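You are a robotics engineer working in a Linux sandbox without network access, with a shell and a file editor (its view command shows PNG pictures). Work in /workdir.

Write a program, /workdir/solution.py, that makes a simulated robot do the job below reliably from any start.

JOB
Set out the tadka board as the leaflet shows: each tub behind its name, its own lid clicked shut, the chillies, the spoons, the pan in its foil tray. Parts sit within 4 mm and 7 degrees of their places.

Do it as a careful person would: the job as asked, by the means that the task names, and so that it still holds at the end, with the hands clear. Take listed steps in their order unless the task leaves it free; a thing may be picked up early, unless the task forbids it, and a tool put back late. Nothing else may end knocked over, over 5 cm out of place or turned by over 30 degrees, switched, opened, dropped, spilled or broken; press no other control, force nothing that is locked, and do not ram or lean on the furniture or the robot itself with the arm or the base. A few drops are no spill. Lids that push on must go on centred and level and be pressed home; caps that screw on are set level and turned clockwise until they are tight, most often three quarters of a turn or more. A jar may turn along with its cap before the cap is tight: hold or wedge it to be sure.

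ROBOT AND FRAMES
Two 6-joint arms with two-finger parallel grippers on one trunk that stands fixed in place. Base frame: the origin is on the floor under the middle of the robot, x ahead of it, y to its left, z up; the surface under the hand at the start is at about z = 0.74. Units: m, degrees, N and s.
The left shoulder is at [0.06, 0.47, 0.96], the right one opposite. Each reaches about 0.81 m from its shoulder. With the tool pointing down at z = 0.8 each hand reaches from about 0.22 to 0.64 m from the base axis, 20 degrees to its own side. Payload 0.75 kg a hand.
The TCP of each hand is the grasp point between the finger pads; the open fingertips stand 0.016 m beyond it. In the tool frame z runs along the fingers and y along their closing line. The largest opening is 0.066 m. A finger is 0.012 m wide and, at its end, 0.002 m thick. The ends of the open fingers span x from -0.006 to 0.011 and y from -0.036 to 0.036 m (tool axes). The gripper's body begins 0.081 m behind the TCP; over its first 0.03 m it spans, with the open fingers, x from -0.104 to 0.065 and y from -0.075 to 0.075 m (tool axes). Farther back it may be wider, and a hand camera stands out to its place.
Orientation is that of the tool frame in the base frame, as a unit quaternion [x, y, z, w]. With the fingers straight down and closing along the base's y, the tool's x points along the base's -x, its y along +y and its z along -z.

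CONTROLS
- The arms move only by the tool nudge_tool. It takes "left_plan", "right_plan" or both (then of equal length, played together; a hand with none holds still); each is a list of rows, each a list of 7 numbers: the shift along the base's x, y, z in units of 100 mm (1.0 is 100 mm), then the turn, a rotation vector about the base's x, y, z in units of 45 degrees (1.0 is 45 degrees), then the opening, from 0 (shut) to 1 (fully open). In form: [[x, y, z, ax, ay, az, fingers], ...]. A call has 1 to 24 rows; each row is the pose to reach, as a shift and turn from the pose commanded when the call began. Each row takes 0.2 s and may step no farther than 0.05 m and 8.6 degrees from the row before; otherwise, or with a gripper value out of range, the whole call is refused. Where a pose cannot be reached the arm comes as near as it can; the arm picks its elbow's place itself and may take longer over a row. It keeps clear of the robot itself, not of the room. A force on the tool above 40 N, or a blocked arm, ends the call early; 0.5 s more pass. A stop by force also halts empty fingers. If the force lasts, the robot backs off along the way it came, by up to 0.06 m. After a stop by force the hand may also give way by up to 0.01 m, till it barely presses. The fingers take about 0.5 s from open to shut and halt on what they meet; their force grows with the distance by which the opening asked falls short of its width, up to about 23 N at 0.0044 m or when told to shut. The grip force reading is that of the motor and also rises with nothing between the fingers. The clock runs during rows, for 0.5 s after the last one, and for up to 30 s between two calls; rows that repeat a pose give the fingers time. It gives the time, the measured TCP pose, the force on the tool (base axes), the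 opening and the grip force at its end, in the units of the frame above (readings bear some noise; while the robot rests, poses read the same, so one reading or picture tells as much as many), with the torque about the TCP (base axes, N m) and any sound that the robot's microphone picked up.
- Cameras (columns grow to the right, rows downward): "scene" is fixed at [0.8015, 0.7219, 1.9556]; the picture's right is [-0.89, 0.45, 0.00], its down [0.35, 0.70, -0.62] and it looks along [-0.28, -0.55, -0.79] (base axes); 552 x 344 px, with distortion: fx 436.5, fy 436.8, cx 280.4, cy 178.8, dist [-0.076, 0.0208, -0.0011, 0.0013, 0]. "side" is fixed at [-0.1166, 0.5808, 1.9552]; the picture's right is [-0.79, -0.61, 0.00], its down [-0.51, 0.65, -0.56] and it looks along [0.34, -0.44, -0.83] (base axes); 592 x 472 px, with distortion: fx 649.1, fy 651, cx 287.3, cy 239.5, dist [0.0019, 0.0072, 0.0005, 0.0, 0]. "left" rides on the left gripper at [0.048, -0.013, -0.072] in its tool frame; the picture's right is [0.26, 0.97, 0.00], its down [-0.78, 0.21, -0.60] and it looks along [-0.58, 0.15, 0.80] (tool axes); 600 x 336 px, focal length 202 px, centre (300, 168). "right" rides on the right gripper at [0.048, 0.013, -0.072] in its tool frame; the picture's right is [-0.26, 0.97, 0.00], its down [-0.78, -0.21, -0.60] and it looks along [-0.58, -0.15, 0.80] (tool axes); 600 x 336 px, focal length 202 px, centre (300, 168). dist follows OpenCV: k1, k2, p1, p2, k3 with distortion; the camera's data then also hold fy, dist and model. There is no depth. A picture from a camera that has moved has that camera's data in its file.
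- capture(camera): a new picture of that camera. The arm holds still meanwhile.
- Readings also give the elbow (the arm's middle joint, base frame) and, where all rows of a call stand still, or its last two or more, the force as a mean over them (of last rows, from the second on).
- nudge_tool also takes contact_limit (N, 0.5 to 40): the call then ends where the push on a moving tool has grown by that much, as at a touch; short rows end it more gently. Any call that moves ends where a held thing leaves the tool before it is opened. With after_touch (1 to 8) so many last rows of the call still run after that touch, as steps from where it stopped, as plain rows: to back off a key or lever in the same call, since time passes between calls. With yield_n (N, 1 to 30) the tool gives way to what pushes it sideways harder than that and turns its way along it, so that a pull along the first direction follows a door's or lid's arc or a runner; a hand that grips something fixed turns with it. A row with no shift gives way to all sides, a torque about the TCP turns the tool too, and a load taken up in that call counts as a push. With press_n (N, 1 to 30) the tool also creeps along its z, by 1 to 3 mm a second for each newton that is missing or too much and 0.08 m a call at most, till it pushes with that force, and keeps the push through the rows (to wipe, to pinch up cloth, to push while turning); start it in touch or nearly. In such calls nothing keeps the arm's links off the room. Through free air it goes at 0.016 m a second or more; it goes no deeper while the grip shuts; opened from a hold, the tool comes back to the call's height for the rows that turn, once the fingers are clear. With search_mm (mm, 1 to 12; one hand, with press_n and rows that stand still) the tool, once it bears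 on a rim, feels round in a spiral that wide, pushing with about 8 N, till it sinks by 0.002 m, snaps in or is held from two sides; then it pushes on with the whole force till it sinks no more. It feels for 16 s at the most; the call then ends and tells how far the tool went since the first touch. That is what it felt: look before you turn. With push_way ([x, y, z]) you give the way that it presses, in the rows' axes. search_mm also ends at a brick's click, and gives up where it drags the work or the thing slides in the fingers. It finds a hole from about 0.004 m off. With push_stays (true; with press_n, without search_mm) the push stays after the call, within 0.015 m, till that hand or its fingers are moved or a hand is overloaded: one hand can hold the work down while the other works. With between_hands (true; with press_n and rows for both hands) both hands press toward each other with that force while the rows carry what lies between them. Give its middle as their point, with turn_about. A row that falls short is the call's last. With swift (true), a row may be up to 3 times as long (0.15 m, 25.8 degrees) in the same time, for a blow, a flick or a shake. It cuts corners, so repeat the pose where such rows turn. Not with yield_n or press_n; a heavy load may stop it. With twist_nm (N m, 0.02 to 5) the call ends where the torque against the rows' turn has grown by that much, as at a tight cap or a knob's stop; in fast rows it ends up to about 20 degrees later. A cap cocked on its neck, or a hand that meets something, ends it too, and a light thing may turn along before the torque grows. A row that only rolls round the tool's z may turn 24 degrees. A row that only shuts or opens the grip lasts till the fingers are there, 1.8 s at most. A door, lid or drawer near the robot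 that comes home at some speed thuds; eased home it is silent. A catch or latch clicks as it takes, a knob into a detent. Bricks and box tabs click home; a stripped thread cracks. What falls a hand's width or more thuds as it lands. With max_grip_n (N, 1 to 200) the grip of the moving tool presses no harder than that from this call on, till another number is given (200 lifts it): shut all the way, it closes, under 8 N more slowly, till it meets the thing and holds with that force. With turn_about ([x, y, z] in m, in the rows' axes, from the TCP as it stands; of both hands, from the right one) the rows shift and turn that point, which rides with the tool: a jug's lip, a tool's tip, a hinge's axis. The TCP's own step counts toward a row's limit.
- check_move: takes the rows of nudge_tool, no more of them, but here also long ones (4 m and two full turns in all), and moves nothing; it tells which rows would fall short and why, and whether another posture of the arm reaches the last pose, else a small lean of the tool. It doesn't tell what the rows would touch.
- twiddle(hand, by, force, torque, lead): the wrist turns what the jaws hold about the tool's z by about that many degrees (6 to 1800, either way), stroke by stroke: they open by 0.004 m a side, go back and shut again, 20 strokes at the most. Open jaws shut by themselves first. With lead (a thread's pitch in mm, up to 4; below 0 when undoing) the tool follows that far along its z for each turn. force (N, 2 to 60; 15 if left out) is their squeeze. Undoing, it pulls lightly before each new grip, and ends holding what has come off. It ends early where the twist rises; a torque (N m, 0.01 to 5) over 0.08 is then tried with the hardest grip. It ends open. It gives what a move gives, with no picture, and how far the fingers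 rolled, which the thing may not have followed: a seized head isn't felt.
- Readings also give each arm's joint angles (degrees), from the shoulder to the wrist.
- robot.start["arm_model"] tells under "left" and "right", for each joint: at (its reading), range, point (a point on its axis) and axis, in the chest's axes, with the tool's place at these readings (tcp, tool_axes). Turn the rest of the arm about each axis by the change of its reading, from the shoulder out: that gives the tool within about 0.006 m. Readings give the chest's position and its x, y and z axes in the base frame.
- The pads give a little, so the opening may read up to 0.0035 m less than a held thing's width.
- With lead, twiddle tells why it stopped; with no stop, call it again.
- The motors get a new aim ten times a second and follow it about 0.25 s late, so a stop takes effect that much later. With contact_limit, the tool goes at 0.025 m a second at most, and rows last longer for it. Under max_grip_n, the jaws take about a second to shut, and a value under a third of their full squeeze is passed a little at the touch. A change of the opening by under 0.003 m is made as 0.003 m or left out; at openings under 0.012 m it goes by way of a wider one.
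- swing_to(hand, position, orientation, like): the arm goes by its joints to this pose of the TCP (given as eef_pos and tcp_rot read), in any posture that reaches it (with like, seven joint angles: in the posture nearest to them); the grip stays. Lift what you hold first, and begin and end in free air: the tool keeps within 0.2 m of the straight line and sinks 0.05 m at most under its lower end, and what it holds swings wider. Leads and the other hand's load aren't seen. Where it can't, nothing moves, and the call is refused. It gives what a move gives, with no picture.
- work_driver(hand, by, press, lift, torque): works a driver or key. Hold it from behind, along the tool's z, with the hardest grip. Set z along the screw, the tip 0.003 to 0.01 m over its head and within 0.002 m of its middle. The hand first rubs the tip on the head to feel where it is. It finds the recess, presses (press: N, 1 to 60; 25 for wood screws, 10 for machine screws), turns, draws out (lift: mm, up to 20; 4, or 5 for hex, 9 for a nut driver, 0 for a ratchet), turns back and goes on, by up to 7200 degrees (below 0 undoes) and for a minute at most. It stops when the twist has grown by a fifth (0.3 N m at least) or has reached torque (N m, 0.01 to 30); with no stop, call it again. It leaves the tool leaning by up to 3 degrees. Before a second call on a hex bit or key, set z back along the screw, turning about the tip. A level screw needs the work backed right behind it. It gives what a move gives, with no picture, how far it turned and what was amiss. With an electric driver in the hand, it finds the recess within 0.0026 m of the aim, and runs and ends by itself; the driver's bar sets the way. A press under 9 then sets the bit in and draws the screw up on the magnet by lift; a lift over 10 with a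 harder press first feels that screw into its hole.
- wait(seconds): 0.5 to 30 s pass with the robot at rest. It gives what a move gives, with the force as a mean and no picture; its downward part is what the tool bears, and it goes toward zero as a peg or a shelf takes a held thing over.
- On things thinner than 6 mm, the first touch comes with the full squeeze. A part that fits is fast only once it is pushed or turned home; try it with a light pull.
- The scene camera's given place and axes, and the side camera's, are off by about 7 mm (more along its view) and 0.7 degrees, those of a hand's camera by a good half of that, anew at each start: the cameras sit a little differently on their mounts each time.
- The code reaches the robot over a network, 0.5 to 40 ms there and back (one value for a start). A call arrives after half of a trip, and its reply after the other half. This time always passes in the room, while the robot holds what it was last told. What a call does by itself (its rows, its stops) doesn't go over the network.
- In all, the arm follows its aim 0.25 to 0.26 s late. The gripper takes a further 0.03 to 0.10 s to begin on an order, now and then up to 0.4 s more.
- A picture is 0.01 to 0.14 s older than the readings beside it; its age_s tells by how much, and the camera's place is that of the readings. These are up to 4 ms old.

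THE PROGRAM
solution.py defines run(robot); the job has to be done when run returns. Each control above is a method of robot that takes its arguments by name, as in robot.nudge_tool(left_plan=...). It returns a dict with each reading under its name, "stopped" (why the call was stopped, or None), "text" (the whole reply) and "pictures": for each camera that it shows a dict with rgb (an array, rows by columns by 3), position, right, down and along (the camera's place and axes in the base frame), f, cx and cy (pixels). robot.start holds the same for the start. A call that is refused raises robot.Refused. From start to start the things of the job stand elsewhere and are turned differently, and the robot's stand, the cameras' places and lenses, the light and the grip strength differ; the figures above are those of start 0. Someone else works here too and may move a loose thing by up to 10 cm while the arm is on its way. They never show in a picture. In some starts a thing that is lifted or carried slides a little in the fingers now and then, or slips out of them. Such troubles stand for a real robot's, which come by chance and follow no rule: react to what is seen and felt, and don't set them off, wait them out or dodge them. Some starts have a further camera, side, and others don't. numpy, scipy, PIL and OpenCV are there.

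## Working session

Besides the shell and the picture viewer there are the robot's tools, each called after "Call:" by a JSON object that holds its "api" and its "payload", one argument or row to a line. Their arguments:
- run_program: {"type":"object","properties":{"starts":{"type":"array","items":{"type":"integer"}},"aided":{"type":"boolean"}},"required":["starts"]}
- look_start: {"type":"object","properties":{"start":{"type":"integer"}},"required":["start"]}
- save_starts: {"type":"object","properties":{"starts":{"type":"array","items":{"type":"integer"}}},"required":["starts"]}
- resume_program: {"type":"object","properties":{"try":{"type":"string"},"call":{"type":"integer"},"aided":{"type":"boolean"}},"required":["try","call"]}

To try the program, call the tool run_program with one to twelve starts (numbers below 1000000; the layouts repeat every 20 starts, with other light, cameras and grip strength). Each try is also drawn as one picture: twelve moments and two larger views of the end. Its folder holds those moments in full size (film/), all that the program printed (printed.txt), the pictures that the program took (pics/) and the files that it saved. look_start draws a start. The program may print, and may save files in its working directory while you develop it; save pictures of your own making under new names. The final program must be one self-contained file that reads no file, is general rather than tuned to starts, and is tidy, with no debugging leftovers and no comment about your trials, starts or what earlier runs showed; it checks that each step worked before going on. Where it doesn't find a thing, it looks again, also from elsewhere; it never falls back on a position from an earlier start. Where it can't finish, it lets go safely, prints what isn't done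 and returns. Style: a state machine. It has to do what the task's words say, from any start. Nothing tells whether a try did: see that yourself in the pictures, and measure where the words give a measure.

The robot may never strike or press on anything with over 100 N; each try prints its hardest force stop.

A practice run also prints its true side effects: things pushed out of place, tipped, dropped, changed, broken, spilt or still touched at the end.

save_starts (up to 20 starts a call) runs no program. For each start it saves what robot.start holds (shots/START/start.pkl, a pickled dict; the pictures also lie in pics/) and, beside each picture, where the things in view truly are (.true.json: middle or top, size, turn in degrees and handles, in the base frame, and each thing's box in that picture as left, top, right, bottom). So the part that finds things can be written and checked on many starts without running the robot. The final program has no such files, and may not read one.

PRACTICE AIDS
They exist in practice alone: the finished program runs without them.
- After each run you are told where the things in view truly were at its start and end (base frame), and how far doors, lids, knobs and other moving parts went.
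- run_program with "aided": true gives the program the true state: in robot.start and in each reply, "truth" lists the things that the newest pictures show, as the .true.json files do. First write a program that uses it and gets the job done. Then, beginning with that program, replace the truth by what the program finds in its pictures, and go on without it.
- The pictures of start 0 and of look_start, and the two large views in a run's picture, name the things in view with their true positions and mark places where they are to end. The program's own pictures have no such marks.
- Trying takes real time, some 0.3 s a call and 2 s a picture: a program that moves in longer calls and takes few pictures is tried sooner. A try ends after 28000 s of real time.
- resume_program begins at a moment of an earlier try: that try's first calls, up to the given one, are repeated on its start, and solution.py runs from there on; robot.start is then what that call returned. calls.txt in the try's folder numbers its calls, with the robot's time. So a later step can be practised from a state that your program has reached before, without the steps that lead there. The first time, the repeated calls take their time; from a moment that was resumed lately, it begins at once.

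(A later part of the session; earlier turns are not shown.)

View /workdir/runs/014_start40/film.png

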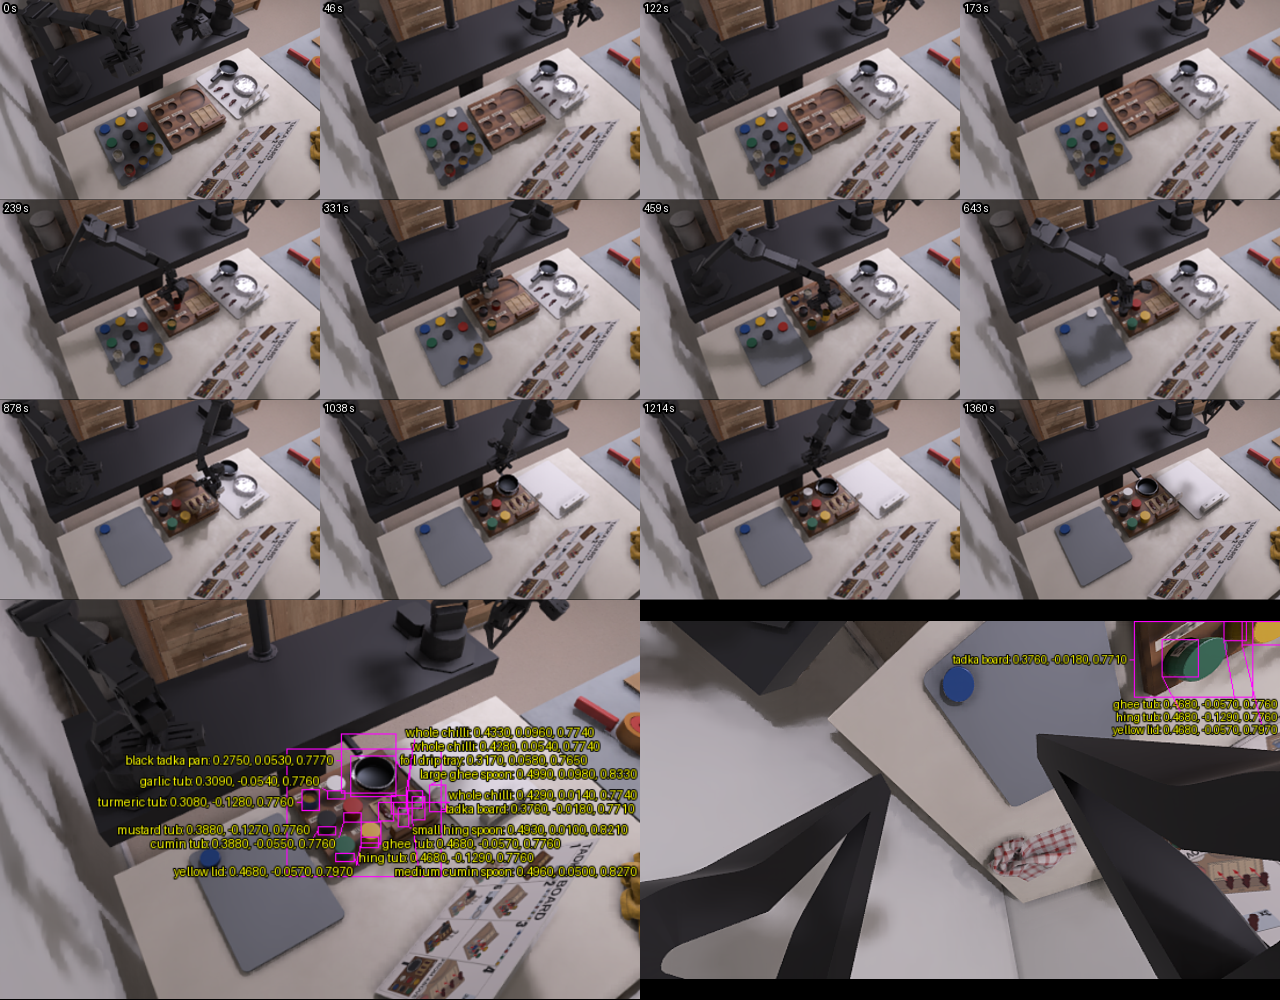

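```bash
cd /workdir && grep -n "" runs/014_start40/log.txt | sed -n '136,$p' | grep -v turmeric | grep -v "^[0-9]*:  right head.*off 0mm" | grep -v "PLAN\|APPROACH\|CARRY" | cut -d: -f2- | cut -c1-150 | sed -n 1,150p
```

```text
  refit ghee tub p83 ok 0.93/57 change r[-0.   0.  -5.5] s[ 0.4 -0.3 -0.1] doubt 16
GRASP ghee tub #317 t436
  !! Setback the fingers did not get round it
RECOVER ghee tub #321 t441
  refit ghee tub p84 ok 0.93/57 change r[ 0.  0. 12.] s[-0.8 -0.5 -0.4] doubt 2
  refit ghee tub p85 ok 0.93/57 change r[-0. -0. -9.] s[0.  0.1 0.2] doubt 14
GRASP ghee tub #328 t448
  w 40.8 g 10.0
SET_DOWN ghee tub #333 t459
  held p86 0.91/43 r[ -3.9   1.  -10.7] s[-0.2  1.  -1.5] w 40.8 board 1.00/166 doubt 0
  held p87 0.88/43 r[-2.4 -1.1 -8.2] s[ 0.3  0.2 -1.6] w 40.8 board 1.00/142 doubt 0
  lower [0. 0.] -> 0.2 r[ 0.1 -0.1  0.2] s[0.1 0.8 0. ] [-0.5, 1.1, 5.1]
CHECK ghee tub #347 t469
  refit ghee tub p88 ok 0.86/35 change r[ 0.  0. -6.] s[-0.  -0.2 -0. ] miss r[ 0.1  0.1 -5.8] s[-0.7  0.1 -0. ] doubt 6
  refit yellow lid p89 ok 1.00/59 change r[-0.  0. -0.] s[-0.4 -0.5 -0.2] 
GRASP yellow lid #351 t475
  w 46.2 g 9.3
SET_DOWN yellow lid #358 t490
  held p90 0.80/44 r[-0.6  0.4  0.2] s[-0.1  0.2 -0.7] w 46.2 board 0.87/294 
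  held p91 0.78/46 r[-0.3 -2.5  0.1] s[ 0.7  0.1 -0.4] w 46.2 board 0.86/300 
  lower [0. 0.] -> -0.2 r[ 0.2 -0.1 -0.2] s[0.3 0.3 0. ] [-1.4, -1.0, 3.8]
CHECK yellow lid #370 t498
  refit yellow lid p92 ok 0.81/59 change r[0. 0. 0.] s[-1.3  0.1  0.1] miss r[ -0.1   0.2 -90.2] s[-0.5 -0.9  0.1] 
PRESS yellow lid #372 t499
  push 10 r[-0.1  0.1 -0.1] s[-1.2 -1.2 -0.3] [3.4, 3.2, 15.2] snap
CHECK yellow lid #377 t507
  refit yellow lid p93 ok 0.90/60 change r[ 0. -0.  0.] s[ 1.9 -1.3 -0.1] miss r[ -0.1   0.2 -90.2] s[ 0.8  1.  -2. ] 
  refit green lid p94 ok 0.95/60 change r[-0.  0. -0.] s[ 0.6  0.8 -0.1] 
GRASP green lid #382 t517
  w 46.6 g 9.6
SET_DOWN green lid #389 t533
  held p95 0.74/47 r[-0.2 -0.  -0. ] s[-0.2 -0.  -1.3] w 46.6 board 0.86/309 
  held p96 0.72/47 r[-0.1 -0.1 -0. ] s[-0.3 -0.  -1.3] w 46.6 board 0.87/292 
  lower [0. 0.] -> 0.9 r[ 0.3 -0.4  0. ] s[1.3 1.  0. ] [-2.9, -2.6, 5.2]
CHECK green lid #399 t540
  refit green lid p97 ok 0.86/44 change r[0. 0. 0.] s[0.5 0.6 0.2] miss r[  0.2   0.4 -45. ] s[-1.8  1.9  0.2] 
PRESS green lid #401 t541
  push 10 r[ 0.3  0.2 -0.1] s[0.3 0.4 0.1] [3.0, 3.1, 16.0] 
  push 16 r[ 0.3  0.3 -0.3] s[-0.1 -0.1 -0.8] [6.6, 3.9, 22.2] snap
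CHECK green lid #408 t551
  refit green lid p98 ok 1.00/44 change r[-0. -0.  0.] s[ 0.1 -0.7  0.3] miss r[  0.2   0.4 -45. ] s[-1.1  2.  -1.4] 
  refit red lid p99 ok 1.00/60 change r[-0. -0. -0.] s[ 0.  -0.3 -0. ] 
GRASP red lid #412 t558
  w 47.0 g 9.7
SET_DOWN red lid #420 t575
  held p100 0.87/45 r[ 0.1  1.1 -0. ] s[ 0.1 -0.1 -0.9] w 47.0 board 0.93/270 
  held p101 0.73/45 r[ 0.2  0.7 -0. ] s[ 0.2 -0.  -0.8] w 47.0 board 0.84/257 
  lower [0. 0.] -> 6.7 r[ 0.6 -0.6 -0.2] s[1.8 1.4 0. ] [-3.6, -5.6, 7.2]
  held p102 0.76/45 r[-1.2  0.1  0.2] s[-0.3  0.1 -2.3] w 47.4 board 0.86/253 
  lower [0.  1.2] -> 3.2 r[ 0.2 -0.5 -0.1] s[2.6 0.3 0. ] [1.3, 1.0, 2.7]
CHECK red lid #442 t591
  refit red lid p103 ok 0.79/56 change r[-0.  0. -0.] s[-2.   1.1  0.3] miss r[  0.3   0.4 -45.1] s[-1.5  0.7  0.3] 
PRESS red lid #444 t592
  push 10 r[ 0.2 -0.  -0. ] s[-0.1  0.5  0.2] [1.6, 0.2, 14.6] 
  push 16 r[ 0.3  0.4 -0.1] s[-0.2  0.1 -0.1] [3.4, 3.5, 18.9] 
  push 22 r[ 0.4  0.5 -0.3] s[ 0.3 -0.3 -1.2] [2.8, 1.9, 23.9] snap
CHECK red lid #451 t604
  refit red lid p104 ok 0.83/47 change r[-0. -0.  0.] s[ 0.7 -0.7 -0. ] miss r[  0.3   0.4 -45.1] s[-0.9  1.4 -1.7] 
  refit black lid p105 ok 0.97/60 change r[-0. -0.  0.] s[-0.1 -0.2  0.7] 
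GRASP black lid #455 t610
  w 47.0 g 10.0
SET_DOWN black lid #463 t627
  held p106 0.80/46 r[ 0.2 -1.5 -0.1] s[ 1.4  0.4 -0.1] w 47.0 board 0.95/132 
  held p107 0.80/45 r[-0.6  2.6  0.1] s[-0.  -0.5  0.4] w 47.0 board 0.96/117 
  held p108 0.78/46 r[-0.5  2.6  0.1] s[ 0.1 -0.5  0.2] w 47.0 board 0.95/126 
  lower [0. 0.] -> 2.0 r[ 0.1 -0.1  0. ] s[0.3 0.7 0. ] [0.1, -0.4, 2.9]
CHECK black lid #477 t636
  refit black lid p109 ok 0.81/52 change r[ 0. -0.  0.] s[-2.  -1.1 -0.1] miss r[  0.1   0.1 -45. ] s[ 0.3 -1.7 -0.1] 
PRESS black lid #479 t637
  push 10 r[-0.   0.  -0.2] s[ 0.6 -0.1 -0.6] [2.4, 0.9, 12.0] snap
CHECK black lid #488 t651
  refit black lid p110 ok 0.80/61 change r[-0.  0.  0.] s[ 2.5  0.2 -0.4] miss r[  0.1   0.1 -45. ] s[ 0.1  0.8 -2.5] 
  refit white lid p111 ok 1.00/60 change r[0. 0. 0.] s[ 0.5 -0.1  0.6] 
GRASP white lid #492 t657
  w 46.2 g 9.2
SET_DOWN white lid #499 t671
  held p112 0.91/46 r[-0.3  0.5  0.1] s[ 0.4  0.  -1. ] w 46.2 board 0.98/171 
  held p113 0.74/47 r[-0.3 -0.2  0.2] s[ 0.6  0.1 -1. ] w 46.2 board 0.95/170 
  lower [0. 0.] -> 2.0 r[ 0.2 -0.1  0.2] s[0.4 1.5 0. ] [-5.3, -8.4, 7.4]
CHECK white lid #508 t677
  refit white lid p114 ok 0.88/60 change r[-0. -0. -0.] s[-0.8  0.   1.1] miss r[  0.    0.2 -44.8] s[-1.6 -0.4  1.1] 
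PRESS white lid #510 t678
  push 10 r[ 0.2  0.2 -0.2] s[ 1.   0.6 -0.7] [1.9, 1.3, 15.4] 
  push 16 r[ 0.2  0.4 -0.3] s[ 1.2 -0.2 -1.6] [4.1, 4.3, 19.5] snap
CHECK white lid #517 t688
  refit white lid p115 ok 1.00/60 change r[ 0.  0. -0.] s[-0.1 -0.5  0.9] miss r[  0.    0.2 -44.8] s[-1.1 -0.5 -0. ] 
  left head -52->23 lean 20 off 0mm 0d cpu 0.3
  refit left chilli p116 ok 0.82/50 0.80/50 0.35/55 0.39/49 change r[ 0.   0.  -0.9] s[ 0.2 -0.   0.2] 
GRASP left chilli #522 t697
  refit left chilli p117 FAIL 0.20/35 0.50/24 0.38/32 0.27/33 change r[0. 0. 0.] s[0. 0. 0.] 
  w 19.0 g 4.2
SET_DOWN left chilli #530 t712
  held p118 0.46/24 r[0. 0. 0.] s[0. 0. 0.] w 19.0 board 0.96/145 
  held p119 0.45/22 r[0. 0. 0.] s[0. 0. 0.] w 19.0 board 0.98/143 
  lower [0. 0.] -> 4.0 r[-0.2 -0.2  0.1] s[ 1.8 -1.1  0. ] [-2.8, 2.7, 1.3]
CHECK left chilli #539 t718
  refit left chilli p120 FAIL 0.40/50 0.31/58 0.49/49 0.38/55 change r[0. 0. 0.] s[0. 0. 0.] miss r[ 0.2 -0.2  0.1] s[1.1 1.9 0. ] 
  LOST left chilli
FIND left chilli #541 t719
  search left chilli [437. 100. 767.] tilt 0
  missing [] cpu 1
  left head -85->-1 lean 10 off 0mm 0d cpu 0.5
  refit middle chilli p124 ok 0.94/53 0.98/53 0.31/54 0.19/53 change r[ 0.  -0.  -0.1] s[0.4 0.5 0.1] 
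GRASP middle chilli #549 t733
  refit middle chilli p125 ok 0.52/27 0.34/32 0.48/27 0.30/27 change r[ 0.   0.  -1.4] s[ 0.9 -0.9 -0.4] 
  w 18.0 g 6.1
SET_DOWN middle chilli #556 t746
  held p126 0.93/29 r[-0.   2.4  0. ] s[ 0.2 -0.   0.5] w 18.0 board 0.99/189 
  held p127 0.81/31 r[0.  0.6 0.1] s[-0.4 -0.1  1.2] w 18.0 board 0.99/184 
  lower [0. 0.] -> 0.3 r[-0.  -0.1  0. ] s[-0.6 -0.4  0. ] [1.4, -1.4, -1.2]
CHECK middle chilli #566 t753
  refit middle chilli p128 ok 0.39/54 0.35/51 0.36/58 0.42/53 change r[-0.   0.  -0.2] s[-1.2  0.1 -0.3] miss r[ 0.1 -0.  -0.2] s[ 0.3 -1.8 -0.3] 
  left head -93->-1 lean 20 off 0mm 0d cpu 0.4
  refit right chilli p129 ok 0.94/49 0.94/49 0.51/51 0.22/50 change r[ 0.  -0.  -1.8] s[-0.4  0.9  0.2] 
GRASP right chilli #570 t760
  refit right chilli p130 ok 0.86/28 0.53/32 0.73/26 0.38/34 change r[ 0.  -0.  -1.5] s[ 1.  -1.2 -0. ] 
  w 18.6 g 2.3
SET_DOWN right chilli #576 t772
  held p131 0.96/28 r[-0.   2.  -0.1] s[ 0.3  0.1 -0.1] w 18.6 board 0.98/169 
  held p132 0.86/29 r[-0.2  1.2 -0.4] s[ 0.  -0.1  0.5] w 18.6 board 0.95/149 
  lower [0. 0.] -> 2.1 r[ 0.1  0.1 -0.1] s[-0.2 -0.   0. ] [-2.4, 3.7, 1.6]
CHECK right chilli #588 t781
  refit right chilli p133 ok 0.46/50 0.41/49 0.47/53 0.47/49 change r[0.  0.  0.4] s[-0.8 -0.7 -0.3] miss r[-0.1  0.1  0.2] s[ 0.7 -1.  -0.3] 
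  left head -142->-181 lean 10 off 0mm 0d cpu 0.5
  refit left chilli p134 ok 0.39/56 0.79/57 0.43/56 0.33/58 change r[ 0.  -0.   5.4] s[-3.1  0.8 -0. ] miss r[-0.   0.  44.3] s[-7.1  4.  -0.9] 
GRASP left chilli #593 t790
  refit left chilli p135 ok 0.61/36 0.37/46 0.40/48 0.39/44 change r[-0.   0.  -4.9] s[-0.1 -0.4  0.2] miss r[-0.   0.  39.4] s[-6.7  3.9 -0.7] 
  w 18.4 g 4.4
SET_DOWN left chilli #599 t801
  held p136 0.79/39 r[-0.2  3.1 -0.5] s[ 0.7 -0.2 -0.4] w 18.4 board 1.00/202 
  held p137 0.79/39 r[-0.1  2.4 -0.4] s[ 0.6 -0.2  0. ] w 18.4 board 0.99/168 
  lower [0. 0.] -> 2.3 r[-0.  -0.1  0.1] s[0.8 0.3 0. ] [0.3, 0.3, -0.6]
CHECK left chilli #607 t806
  refit left chilli p138 ok 0.50/58 0.47/58 0.27/56 0.64/59 change r[ 0.  -0.   0.8] s[ 0.9  1.3 -0.1] miss r[ 0.1 -0.   0.9] s[-1.6  1.8 -0.1] 
  left head 18->-1 lean 44 off 0mm 0d cpu 0.2
  refit medium spoon p139 ok 0.93/115 change r[  0.2  -0.  -13.2] s[-0.1  0.6  0.6] 
  left head 4->-1 lean 54 off 0mm 0d cpu 0.2
  refit medium spoon p140 ok 0.97/118 change r[-0.4  0.2  0. ] s[-1.4 -1.4  0.1] 
GRASP medium spoon #614 t819
  w 10.0 g 32.7
SET_DOWN medium spoon #620 t831
  held p141 0.94/71 r[ 0.1 -0.3  0.1] s[ 0.4  0.2 -0. ] w 10.0 board 1.00/47 
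  held p142 0.94/71 r[ 0.1 -0.4  0.2] s[ 0.5  0.2 -0. ] w 10.0 board 1.00/63 
  lower [0. 0.] -> -0.2 r[-0.1 -0.2  0.3] s[ 0.9 -0.9  0. ] [-2.4, 3.8, 2.0]
CHECK medium spoon #632 t840
  refit medium spoon p143 ok 0.95/116 change r[ 0.1 -0.3 -2.1] s[-0.2 -0.6 -0.3] miss r[ 0.5 -0.1 -1.8] s[ 1.6  1.  -0.3] 
  left head 16->-1 lean 54 off 0mm 0d cpu 0.3
  refit small spoon p144 ok 0.94/90 change r[ -0.1   0.4 -11.6] s[2.8 1.5 0.9] 
  left head 4->-1 lean 54 off 0mm 0d cpu 0.4
  refit small spoon p145 ok 0.93/89 change r[-0.3 -0.3  0.4] s[-4.3 -2.5 -0.5] 
```

```bash
cd /workdir && awk '/refit small spoon p145/{f=1} f' runs/014_start40/log.txt | grep -v "^  right head.*off 0mm" | grep -v "PLAN\|APPROACH\|CARRY" | cut -c1-150 | sed -n 2,62p; tail -22 runs/014_start40/log.txt | cut -c1-150
```

```text
GRASP small spoon #638 t846
  w 10.4 g 33.2
SET_DOWN small spoon #643 t857
  held p146 0.97/65 r[-0.1  0.7  0.3] s[-0.3  0.2  0.1] w 10.4 board 1.00/87 
  held p147 1.00/65 r[-0.2  0.6  0.3] s[-0.1  0.1  0. ] w 10.4 board 0.99/83 
  lower [0. 0.] -> 1.2 r[ 0.1 -0.1  0.2] s[ 0.9 -1.1  0. ] [-3.5, 4.5, 2.1]
CHECK small spoon #652 t864
  refit small spoon p148 ok 0.93/89 change r[-0.1  0.3 -2. ] s[-0.9 -0.5 -0.1] miss r[-0.1 -0.1 -1.9] s[ 1.5  0.1 -0.1] 
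  left head 4->-1 lean 53 off 0mm 0d cpu 0.1
  refit large spoon p149 ok 0.97/150 change r[0.2 0.5 0.6] s[-1.6 -0.2 -1. ] 
GRASP large spoon #656 t869
  w 10.2 g 33.0
SET_DOWN large spoon #661 t877
  held p150 0.93/70 r[ 0.2 -0.9  0.2] s[-1.3  0.1  0.3] w 10.2 board 1.00/10 
  held p151 0.90/73 r[ 0.6  8.2 -0.8] s[-3.1  0.3  0. ] w 10.2 board 1.00/24 
  held p152 0.96/69 r[ 0.2 -0.5 -0. ] s[-1.  0. -0.] w 10.2 board 1.00/27 
  lower [0. 0.] -> 0.0 r[-0.1 -0.1 -0.4] s[ 0.2 -1.6  0. ] [-6.1, 6.4, 5.4]
CHECK large spoon #675 t888
  refit large spoon p153 ok 0.95/148 change r[-0.1  0.6 -0.4] s[-0.7 -0.1  0.2] miss r[-0.5 -0.2 -0.8] s[ 1.8 -0.4  0.2] 
  left head 30->29 lean 10 off 0mm 90d cpu 4.7
  refit foil tray p155 ok 0.79/209 change r[0. 0. 0.] s[-0.5 -0.3  0.4] 
GRASP foil tray #681 t898
  w 3.2 g 5.0
SET_DOWN foil tray #688 t911
  held p156 0.75/51 r[-0.6  2.6  0.7] s[3.9 0.2 1.9] w 3.2 board 0.88/76 
  held p157 0.84/50 r[-1.   1.4  0.9] s[3.7 0.8 1.3] w 3.2 board 0.94/89 
  lower [0. 0.] -> 0.8 r[-0.3 -0.1  0. ] s[ 0.  -1.7  0. ] [1.0, -2.4, 5.0]
CHECK foil tray #700 t920
  refit foil tray p159 ok 0.68/136 0.81/140 change r[ 2.8 -4.5  0. ] s[6.9 6.4 6.2] miss r[ 5.5 -1.6 89.9] s[-4.7  6.9  6.2] 
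  left head -136->44 lean 15 off 0mm 90d cpu 7.5
  refit foil tray p161 ok 0.78/141 change r[ 0. -0.  0.] s[-3.5  4.8 -1. ] miss r[ 5.5 -1.6 89.9] s[-9.4  3.4  5.2] 
GRASP foil tray #709 t939
  w 2.2 g 6.1
SET_DOWN foil tray #715 t957
  held p162 0.78/60 r[-0.8  2.1  0.2] s[-0.1 -0.1  1.1] w 2.2 board 0.76/68 
  held p163 0.77/60 r[-0.9  3.3  1.1] s[3.9 0.5 0.4] w 2.2 board 0.89/81 
  lower [0. 0.] -> 1.1 r[-0.4 -0.1  0. ] s[ 1.1 -1.7  0. ] [-0.1, -1.2, 2.8]
CHECK foil tray #731 t969
  refit foil tray p165 ok 0.67/141 0.81/145 change r[ 6.9 -6.1  0. ] s[7.6 8.  4.8] miss r[ -0.3  10.  -89.8] s[-6.1  8.7  4.8] 
  left head 29->-16 lean 29 off 0mm 135d cpu 5.3
  refit foil tray p167 ok 0.68/154 0.79/163 change r[ 2.  -1.6  0. ] s[ 0.5  0.9 -1. ] miss r[ -0.7  12.8 -89.7] s[-7.1  9.2  3.8] 
GRASP foil tray #739 t980
  w 2.4 g 14.1
SET_DOWN foil tray #745 t992
  held p168 0.79/62 r[-0.8 -0.5  0.5] s[1.7 0.1 1.4] w 2.4 board 1.00/27 
  held p169 0.85/61 r[-0.4 -0.8  0.1] s[ 0.8 -0.1  3. ] w 2.4 board 0.89/57 
  lower [0. 0.] -> 1.3 r[-0.4 -0.3 -0.2] s[-0.5 -3.3  0. ] [-0.3, -2.3, 2.7]
CHECK foil tray #754 t999
  refit foil tray p171 ok 0.72/141 change r[ 0. -0.  0.] s[ 0.1  0.4 -0.2] miss r[   0.6    0.1 -135.2] s[ 3.2 -0.4 -0.2] 
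  left head -77->-181 lean 10 off 0mm 0d cpu 0.2
  refit pan p173 ok 0.89/219 change r[-0.  -0.  -0.2] s[ 1.1 -0.2 -0.1] 
GRASP pan #762 t1007
  w 21.4 g 32.7
SET_DOWN pan #767 t1018
  held p174 0.95/60 r[-0.3  0.5  0.9] s[ 0.2 -0.4  0.3] w 21.4 board 0.94/81 
  held p175 0.95/59 r[-0.1 -2.7  0.6] s[ 0.1 -0.4  0.5] w 21.4 board 0.96/80 
  held p176 0.80/61 r[-0.4 -2.5 -0.3] s[1.  0.3 1. ] w 21.4 board 0.95/96 
  lower [0. 0.] -> 21.6 r[-0.5 -0.4  0.3] s[ 4.6 -0.1  0. ] [7.2, 1.1, 9.3]
  held p177 0.87/63 r[-0.2 -4.2 -0.7] s[1.8 0.3 0.4] w 21.4 board 0.95/93 
  held p178 0.76/62 r[-0.3 -2.8 -1.3] s[ 2.3 -0.1 -0.1] w 21.4 board 0.95/102 
  held p179 0.76/62 r[ 0.1 -0.4 -0.9] s[2.8 0.5 0.8] w 21.4 board 0.98/96 
  refit pan p247 ok 0.81/203 change r[0.  0.  0.4] s[5.7 1.1 0.1] miss r[ 0.2 -1.   1. ] s[2.6 5.3 1.9] 
PLAN pan #1192 t1332
INSPECT  #1192 t1332
  refit foil tray p251 FAIL 0.67/69 0.61/69 change r[0. 0. 0.] s[0. 0. 0.] miss r[   0.6    0.1 -135.2] s[ 3.2 -0.4 -0.2] 
  refit ghee tub p251 FAIL  change r[0. 0. 0.] s[0. 0. 0.] miss r[ 0.1  0.1 -5.8] s[-0.7  0.1 -0. ] doubt 6
  refit hing tub p251 FAIL  change r[0. 0. 0.] s[0. 0. 0.] miss r[-0.  -0.2 -1.8] s[0.3 0.1 0.1] doubt 4
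  refit cumin tub p251 FAIL  change r[0. 0. 0.] s[0. 0. 0.] miss r[ 0.1  0.  -3.9] s[-0.4 -0.6 -0.3] doubt 7
  refit mustard tub p251 FAIL  change r[0. 0. 0.] s[0. 0. 0.] miss r[ 0.3  0.5 -0.1] s[-1.1  1.4 -0.3] doubt 24
  refit garlic tub p251 FAIL  change r[0. 0. 0.] s[0. 0. 0.] miss r[ 0.1  0.1 -2.1] s[0.4 1.5 0.5] doubt 22
  refit yellow lid p251 ok 0.72/81 change r[-0. -0. -0.] s[-2.2  0.3 -0.2] miss r[ -0.1   0.2 -90.2] s[ 0.6 -1.2 -2.2] 
  refit green lid p251 ok 0.70/159 change r[-0. -0.  0.] s[-1.1 -0.3  1. ] miss r[  0.2   0.4 -45. ] s[-0.8  0.9 -0.4] 
  refit red lid p251 ok 0.73/142 change r[-0. -0. -0.] s[-0.8 -0.6  0.8] miss r[  0.3   0.4 -45.1] s[-0.3  0.6 -0.9] 
  refit black lid p251 ok 0.48/145 0.68/148 change r[-3.2 -3.5  0. ] s[-0.9 -0.7  0.6] miss r[  4.7  -1.4 -45. ] s[ 0.7 -0.  -1.9] 
  refit white lid p251 ok 0.88/91 change r[-0. -0. -0.] s[-1.1  0.3  1.1] miss r[  0.    0.2 -44.8] s[-1.3 -1.6  1. ] 
  refit left chilli p251 FAIL 0.43/115 0.37/147 0.45/119 0.47/129 change r[0. 0. 0.] s[0. 0. 0.] miss r[ 0.1 -0.   0.9] s[-1.6  1.8 -0.1] 
  refit middle chilli p251 ok 0.51/114 0.42/119 0.50/117 0.67/116 change r[-0.   0.   0.7] s[ 0.3 -0.8 -0.3] miss r[ 0.1 -0.   0.5] s[ 1.1 -1.4 -0.6] 
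  refit right chilli p251 ok 0.51/120 0.41/127 0.45/132 0.75/120 change r[-0.   0.  -0.6] s[ 0.3 -0.3 -0.2] miss r[-0.1  0.1 -0.3] s[ 1.  -0.7 -0.4] 
  refit large spoon p251 ok 0.93/296 change r[0.4 0.5 1.2] s[-1.1 -0.1  0.2] miss r[-1.   0.2  0.4] s[ 1.9 -1.4  0.4] 
  refit medium spoon p251 ok 0.94/232 change r[0.1 0.2 0.6] s[-1.1 -0.3  0.2] miss r[ 0.3  0.  -1.1] s[ 1.8 -0.2 -0.1] 
  refit small spoon p251 ok 0.95/176 change r[ 0.2  0.2 -0.2] s[ 1.2 -0.4  0.3] miss r[-0.3  0.2 -2.1] s[1.8 1.4 0.1] 
FINISH  #1203 t1354
real 1480s
```

```bash
cd /workdir && grep -n "EVENT\|!!" runs/014_start40/log.txt | cut -c1-150; cd dev; python3 - <<'E'
from util import *
L=pickle.load(open('/workdir/runs/014_start40/log.pkl','rb'))
for i,(n,a,r) in enumerate(L):
    if 'out of reach' in r.get('text',''): print(i,r['text'][:700],'\n'); break
for i in list(range(78,84))+list(range(772,784)):
    n,a,r=L[i]; h='right' if i<200 else 'left'
    if n=='nudge_tool': print(i,len(a[h+'_plan']),np.array(a[h+'_plan'][-1][:3])*100,np.array(r[h+'_eef_pos'])*1000,r[h+'_contact_force'],r[h+'_joint angles'])
E
```

```text
15:  !! Setback the fingers did not get round it
214:  !! Setback the fingers did not get round it
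488:  !! Setback the left arm was stopped: out of reach
516:  !! Setback the left arm was stopped: out of reach
534:  !! Setback the fingers did not get round it
603:  !! Setback it does not go in
808 time: 1047.7
left_eef_pos: [0.1937, 0.0472, 0.8051]
left_tcp_rot: [0.994, -0.072, -0.08, -0.024]
left_contact_force: [1.0, -2.5, -2.9]
left_ft_torque: [-0.05, -0.09, -0.02]
left_gripper_width: 0.0364
left_grip_force: 0.3
left_joint angles: [69.2, 34.5, 0.0, 90.4, 8.2, 61.7, -123.4]
left_elbow: [0.1378, 0.2651, 1.1741]
left hand out of reach, approached as far as the arm can: row 1 (row 1: the arm would meet the robot's body; short by 0.006 m and 0.0 degrees)
right_eef_pos: [0.3015, -0.4005, 1.0565]
right_tcp_rot: [0.159, 0.987, -0.008, 0.025]
right_contact_force: [1.1, 0.4, 0.3]
right_ft_torque: [-0.04, 0.0, -0.04]
right_gripper_width: 0.066
right_grip_force: 0.0
right_joint angles: [17.7, - 

78 12 [ 226.74  158.52 -224.19] [ 521.2 -248.1  832.6] [-4.2, -1.8, 0.7] [26.2, 29.4, 0.0, 95.5, -2.3, 35.7, -0.5]
80 1 [0. 0. 0.] [ 523.7 -247.2  833.5] [-3.6, -1.5, 0.6] [26.2, 29.4, 0.0, 95.3, -2.3, 35.3, -0.9]
81 6 [ 19.7    8.91 -43.06] [ 541.7 -237.5  788.3] [-4.3, -1.8, 2.2] [26.9, 37.6, 0.0, 90.7, -5.9, 31.6, 7.8]
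82 1 [-3.4  -1.04  6.29] [ 541.9 -237.5  788.5] [2.5, 1.4, -0.6] [26.9, 37.6, 0.0, 90.7, -5.9, 31.6, 7.8]
83 1 [-0.44 -0.07  1.2 ] [ 539.4 -238.5  786.7] [4.4, 2.6, -1.4] [26.9, 37.6, 0.0, 91.1, -6.0, 31.6, 7.8]
772 1 [-0.55 -1.24  0.44] [242.5  59.3 826.3] [5.2, -0.2, -5.0] [63.2, 32.9, 0.0, 88.4, 7.0, 64.8, -120.6]
774 1 [-0.62  0.15  4.07] [242.   58.8 827.3] [7.3, -4.7, -1.8] [64.4, 31.7, 0.0, 90.0, 4.3, 62.4, -118.6]
775 1 [-1.92  0.9  -5.43] [241.9  58.9 827.4] [5.8, -3.0, -1.4] [64.5, 31.6, 0.0, 90.2, 4.2, 62.2, -118.5]
776 1 [-1.17 -0.53 -5.4 ] [241.9  59.  826.1] [4.8, 3.3, 0.5] [64.5, 31.8, 0.0, 90.1, 4.2, 62.2, -118.5]
777 1 [-0.25 -2.1  11.61] [241.7  59.  825.7] [6.8, -1.7, -7.3] [64.5, 31.9, 0.0, 90.1, 4.1, 62.2, -118.5]
779 1 [-0.05 -2.55  3.62] [241.6  58.8 826.8] [6.7, -0.1, -7.3] [64.7, 31.9, 0.0, 89.8, 3.8, 62.6, -118.6]
780 1 [-3.5   4.36 -3.33] [241.5  58.8 827. ] [9.2, -6.0, -6.6] [64.7, 31.8, 0.0, 89.8, 3.8, 62.6, -118.6]
781 1 [-0.93  0.08  0.02] [241.4  59.2 827. ] [11.1, -8.7, -6.5] [64.7, 31.8, 0.0, 89.9, 3.8, 62.6, -118.3]
782 1 [-0.79 -0.25 -1.88] [241.3  59.2 827.2] [9.6, -3.6, -5.9] [64.7, 31.8, 0.0, 89.9, 3.8, 62.6, -118.3]
783 1 [ -1.55   1.97 -15.64] [241.6  58.3 825.2] [7.4, -0.1, 1.4] [64.6, 32.0, 0.0, 89.9, 3.9, 62.2, -119.5]
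```

```bash
cd /workdir/dev && cat >> util.py <<'E'
_CAP={}
def rec(run):
    """calibrated views of a traced run, numbered from 1 as in log.txt"""
    if run not in _CAP: _CAP[run]=(pickle.load(open(f'/workdir/runs/{run}/rec.pkl','rb')),pickle.load(open(f'/workdir/runs/{run}/log.pkl','rb')),[f for f in sorted(glob.glob(f'/workdir/runs/{run}/pics/*.png'),key=lambda f:int(os.path.basename(f).split('_')[0])) if not os.path.basename(f).startswith('000_')])
    return _CAP[run]
def vw(run,n,cal=None):
    R,L,F=rec(run); r=R[n-1]; p=dict(L[r['call']][2]['pictures'][r['hand']]); p['rgb']=cv2.imread(F[n-1-len(R)])[...,::-1].copy()
    v=View(p,r['camera'] if cal is None else cal.camera(r['hand'],r['q']),r['hand'],r['q']); v.tool=r['tool'] if cal is None else cal.tool(r['hand'],r['q']); v.r=r; v.n=n; v.width=r['width']; cover_fingers(v,v.tool,r['width']); return v
def snap(run,k):
    import io,zlib,lib
    S=pickle.load(open(f'/workdir/runs/{run}/snap.pkl','rb')); s=S[k]
    U=type('U',(pickle.Unpickler,),{'persistent_load':lambda s,p: None if p=='@robot' else p[1] if isinstance(p,tuple) else getattr(lib,p)})
    j=Job.__new__(Job); j.__dict__.update(U(io.BytesIO(zlib.decompress(s[3]))).load()); return j
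E
python3 - <<'E'
from util import *
R='014_start40'; ims=[]
for n in (173,174,177,247):
    v=vw(R,n); im=canvas(v,1,.55)
    for z,c in((.83,(255,0,0)),(.80,(0,255,0))):
        dots(im,v.project(np.array([[.17,y,z] for y in np.arange(-.2,.4,.01)])),1,c)
    ims.append(upright(im))
sheet('p',ims,2)
st=shot(0)
for c in('scene','side'):
    p=st['pictures'][c]; print({k:v for k,v in p.items() if k!='rgb'})
E
```

```text
{'position': array([0.8 , 0.72, 1.96]), 'right': array([-0.89,  0.45,  0.  ]), 'down': array([ 0.35,  0.7 , -0.62]), 'along': array([-0.28, -0.55, -0.79]), 'f': 436.5, 'cx': 280.4, 'cy': 178.8, 'fy': 436.8, 'dist': array([-0.08,  0.02, -0.  ,  0.  ,  0.  ]), 'model': 'radial', 'age_s': 0.035}
{'position': array([-0.12,  0.58,  1.96]), 'right': array([-0.79, -0.61,  0.  ]), 'down': array([-0.51,  0.65, -0.56]), 'along': array([ 0.34, -0.44, -0.83]), 'f': 649.1, 'cx': 287.3, 'cy': 239.5, 'fy': 651.0, 'dist': array([0.  , 0.01, 0.  , 0.  , 0.  ]), 'model': 'radial', 'age_s': 0.016}
```

View /workdir/view/p.png

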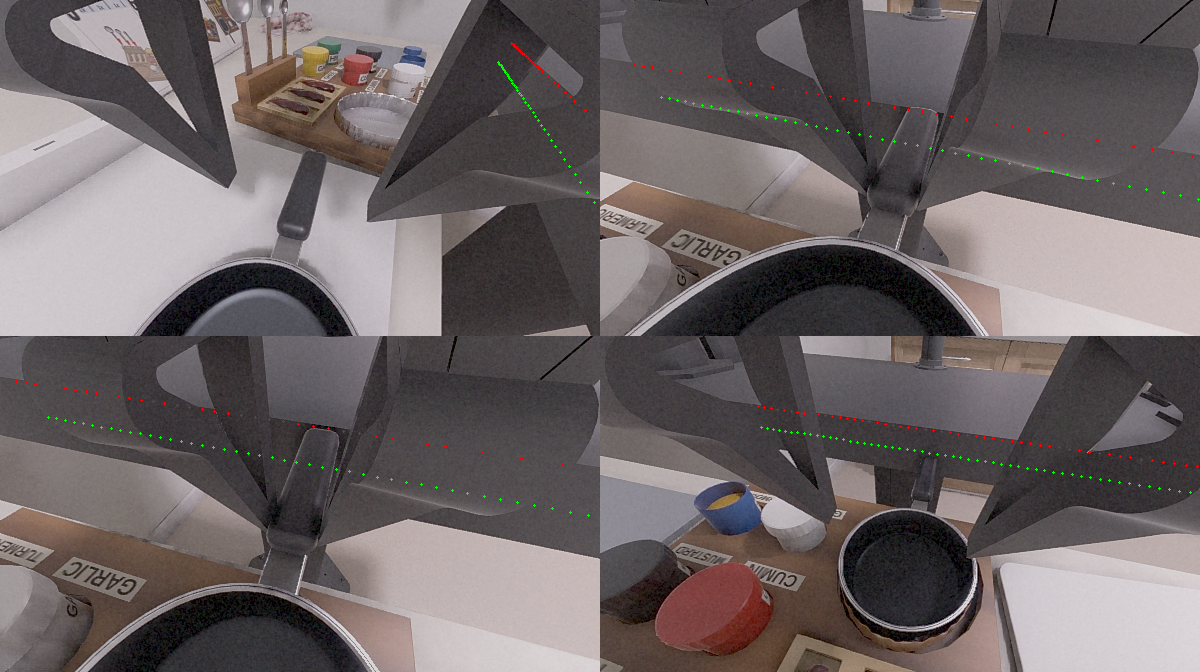

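```bash
cd /workdir/dev && python3 - <<'E'
from util import *
R='014_start40'; ims=[]; f=Foil()
for n in (155,157,158,159,163,164,169,170,171):
    v=vw(R,n); im=canvas(v,.85,.7); r=v.r
    P=v.tool@r['held'] if r['held'] is not None else r['places']['foil tray']
    o=f.shape(apply(inverse(P),v.eye)).placed(P); dots(im,v.project(o.points[v.sees(o.points)]),.85,(0,255,0))
    o=Outline().arc((*RECESS,0),RECESS_RADIUS,60).placed(r['board']); dots(im,v.project(o.points[v.sees(o.points)]),.85,(255,0,0))
    im=upright(im); text(im,str(n)); ims.append(im)
sheet('p',ims,3)
E
```

```text
(no output)
```

View /workdir/view/p.png

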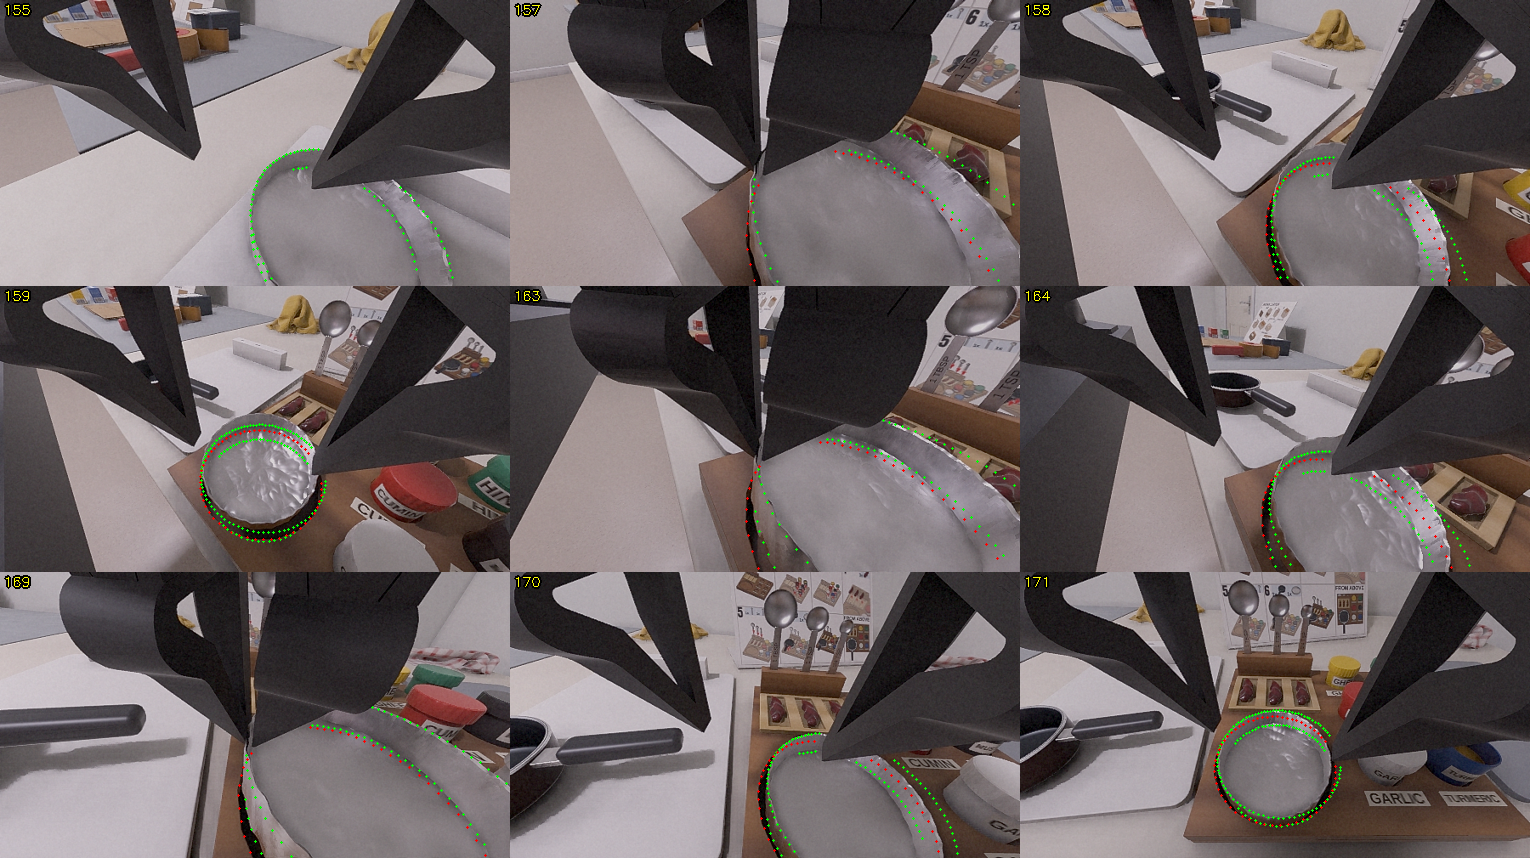

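```bash
cd /workdir/dev && python3 - <<'E'
from util import *
R='014_start40'; ims=[]; f=Chilli('c',0)
for n,nm in ((116,'left'),(117,'left'),(118,'left'),(120,'left'),(124,'middle'),(125,'middle'),(126,'middle'),(128,'middle'),(133,'right'),(134,'left'),(135,'left'),(138,'left')):
    v=vw(R,n); r=v.r
    P=v.tool@r['held'] if r['held'] is not None else r['places'][nm+' chilli']
    im=overlay(v,f,P,.09,330); text(im,str(n)); ims.append(im)
sheet('p',ims,4)
E
```

```text
(no output)
```

View /workdir/view/p.png

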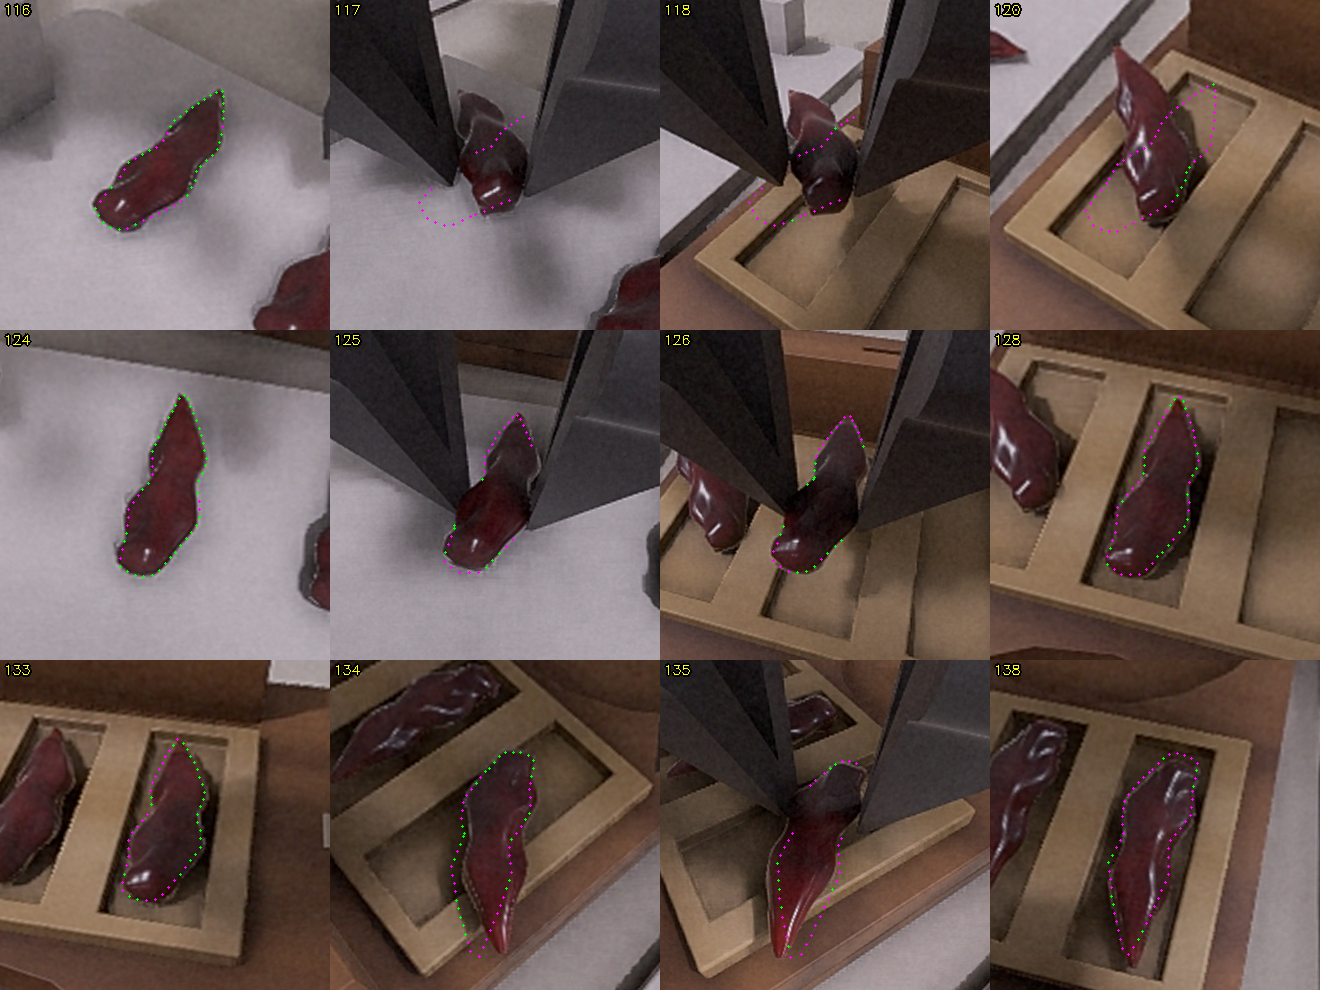

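```bash
cd /workdir/dev && ls ../runs/014_start40 ../runs/014_start40/pics | head -24; cat >> util.py <<'E'
def unroll(v,place,k=2,kz=3,gamma=.7,span=110):
    a=np.arange(-span*k,span*k)/k*DEG-math.pi/2; z=np.arange(44*kz,8*kz,-1)/kz*MM
    P=apply(place,20.75*MM*bearings(a)[None]+z[:,None,None]*UP); im=v.sample(v.rgb,v.project(P),cv2.INTER_CUBIC,cv2.BORDER_CONSTANT)
    ok=((v.eye-P)*(bearings(a)@place[:3,:3].T)[None]).sum(-1)>0; im=im*(ok&v.shows(v.project(P)))[...,None]
    im=(255*(np.clip(im/np.percentile(im.max(2),99),0,1))**gamma).astype(np.uint8)
    for t in(-57,0,57): im[:5,(t+span)*k]=(255,0,255); im[-5:,(t+span)*k]=(255,0,255)
    return im
E
python3 - <<'E'
from util import *
R='014_start40'; ims=[]
for nm,ns,y0,y1 in (('ghee',(26,87,88),-62,-87),('hing',(27,29,30),-90,-98),('cumin',(31,37,38),8,-91),('mustard',(39,41,42),-90,-79),('garlic',(43,51,52),-90,-91),('turmeric',(53,55,56),-90,-93)):
  for i,n in enumerate(ns):
    v=vw(R,n); r=v.r; th=make(nm+' tub')
    P=v.tool@r['held'] if r['held'] is not None else r['places'][nm+' tub']
    f=fit_outline([v],th.shape,P,spread(0,[2*MM,2*MM,1*MM]),search=0); P=f.place
    if i!=1: P=spun(P,(y0,0,y1)[i]*DEG-yaw_of(P),P[:3,3])
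    im=unroll(v,P); text(im,str(n)); ims.append(im)
sheet('p',ims,3)
E
```

```text
../runs/014_start40:
calls.txt
film
film.png
log.pkl
log.txt
pics
printed.txt
rec.pkl
snap.pkl
solution.py

../runs/014_start40/pics:
000_left.json
000_left.png
000_right.json
000_right.png
000_scene.json
000_scene.png
000_side.json
000_side.png
003_left.json
003_left.png
006_left.json
```

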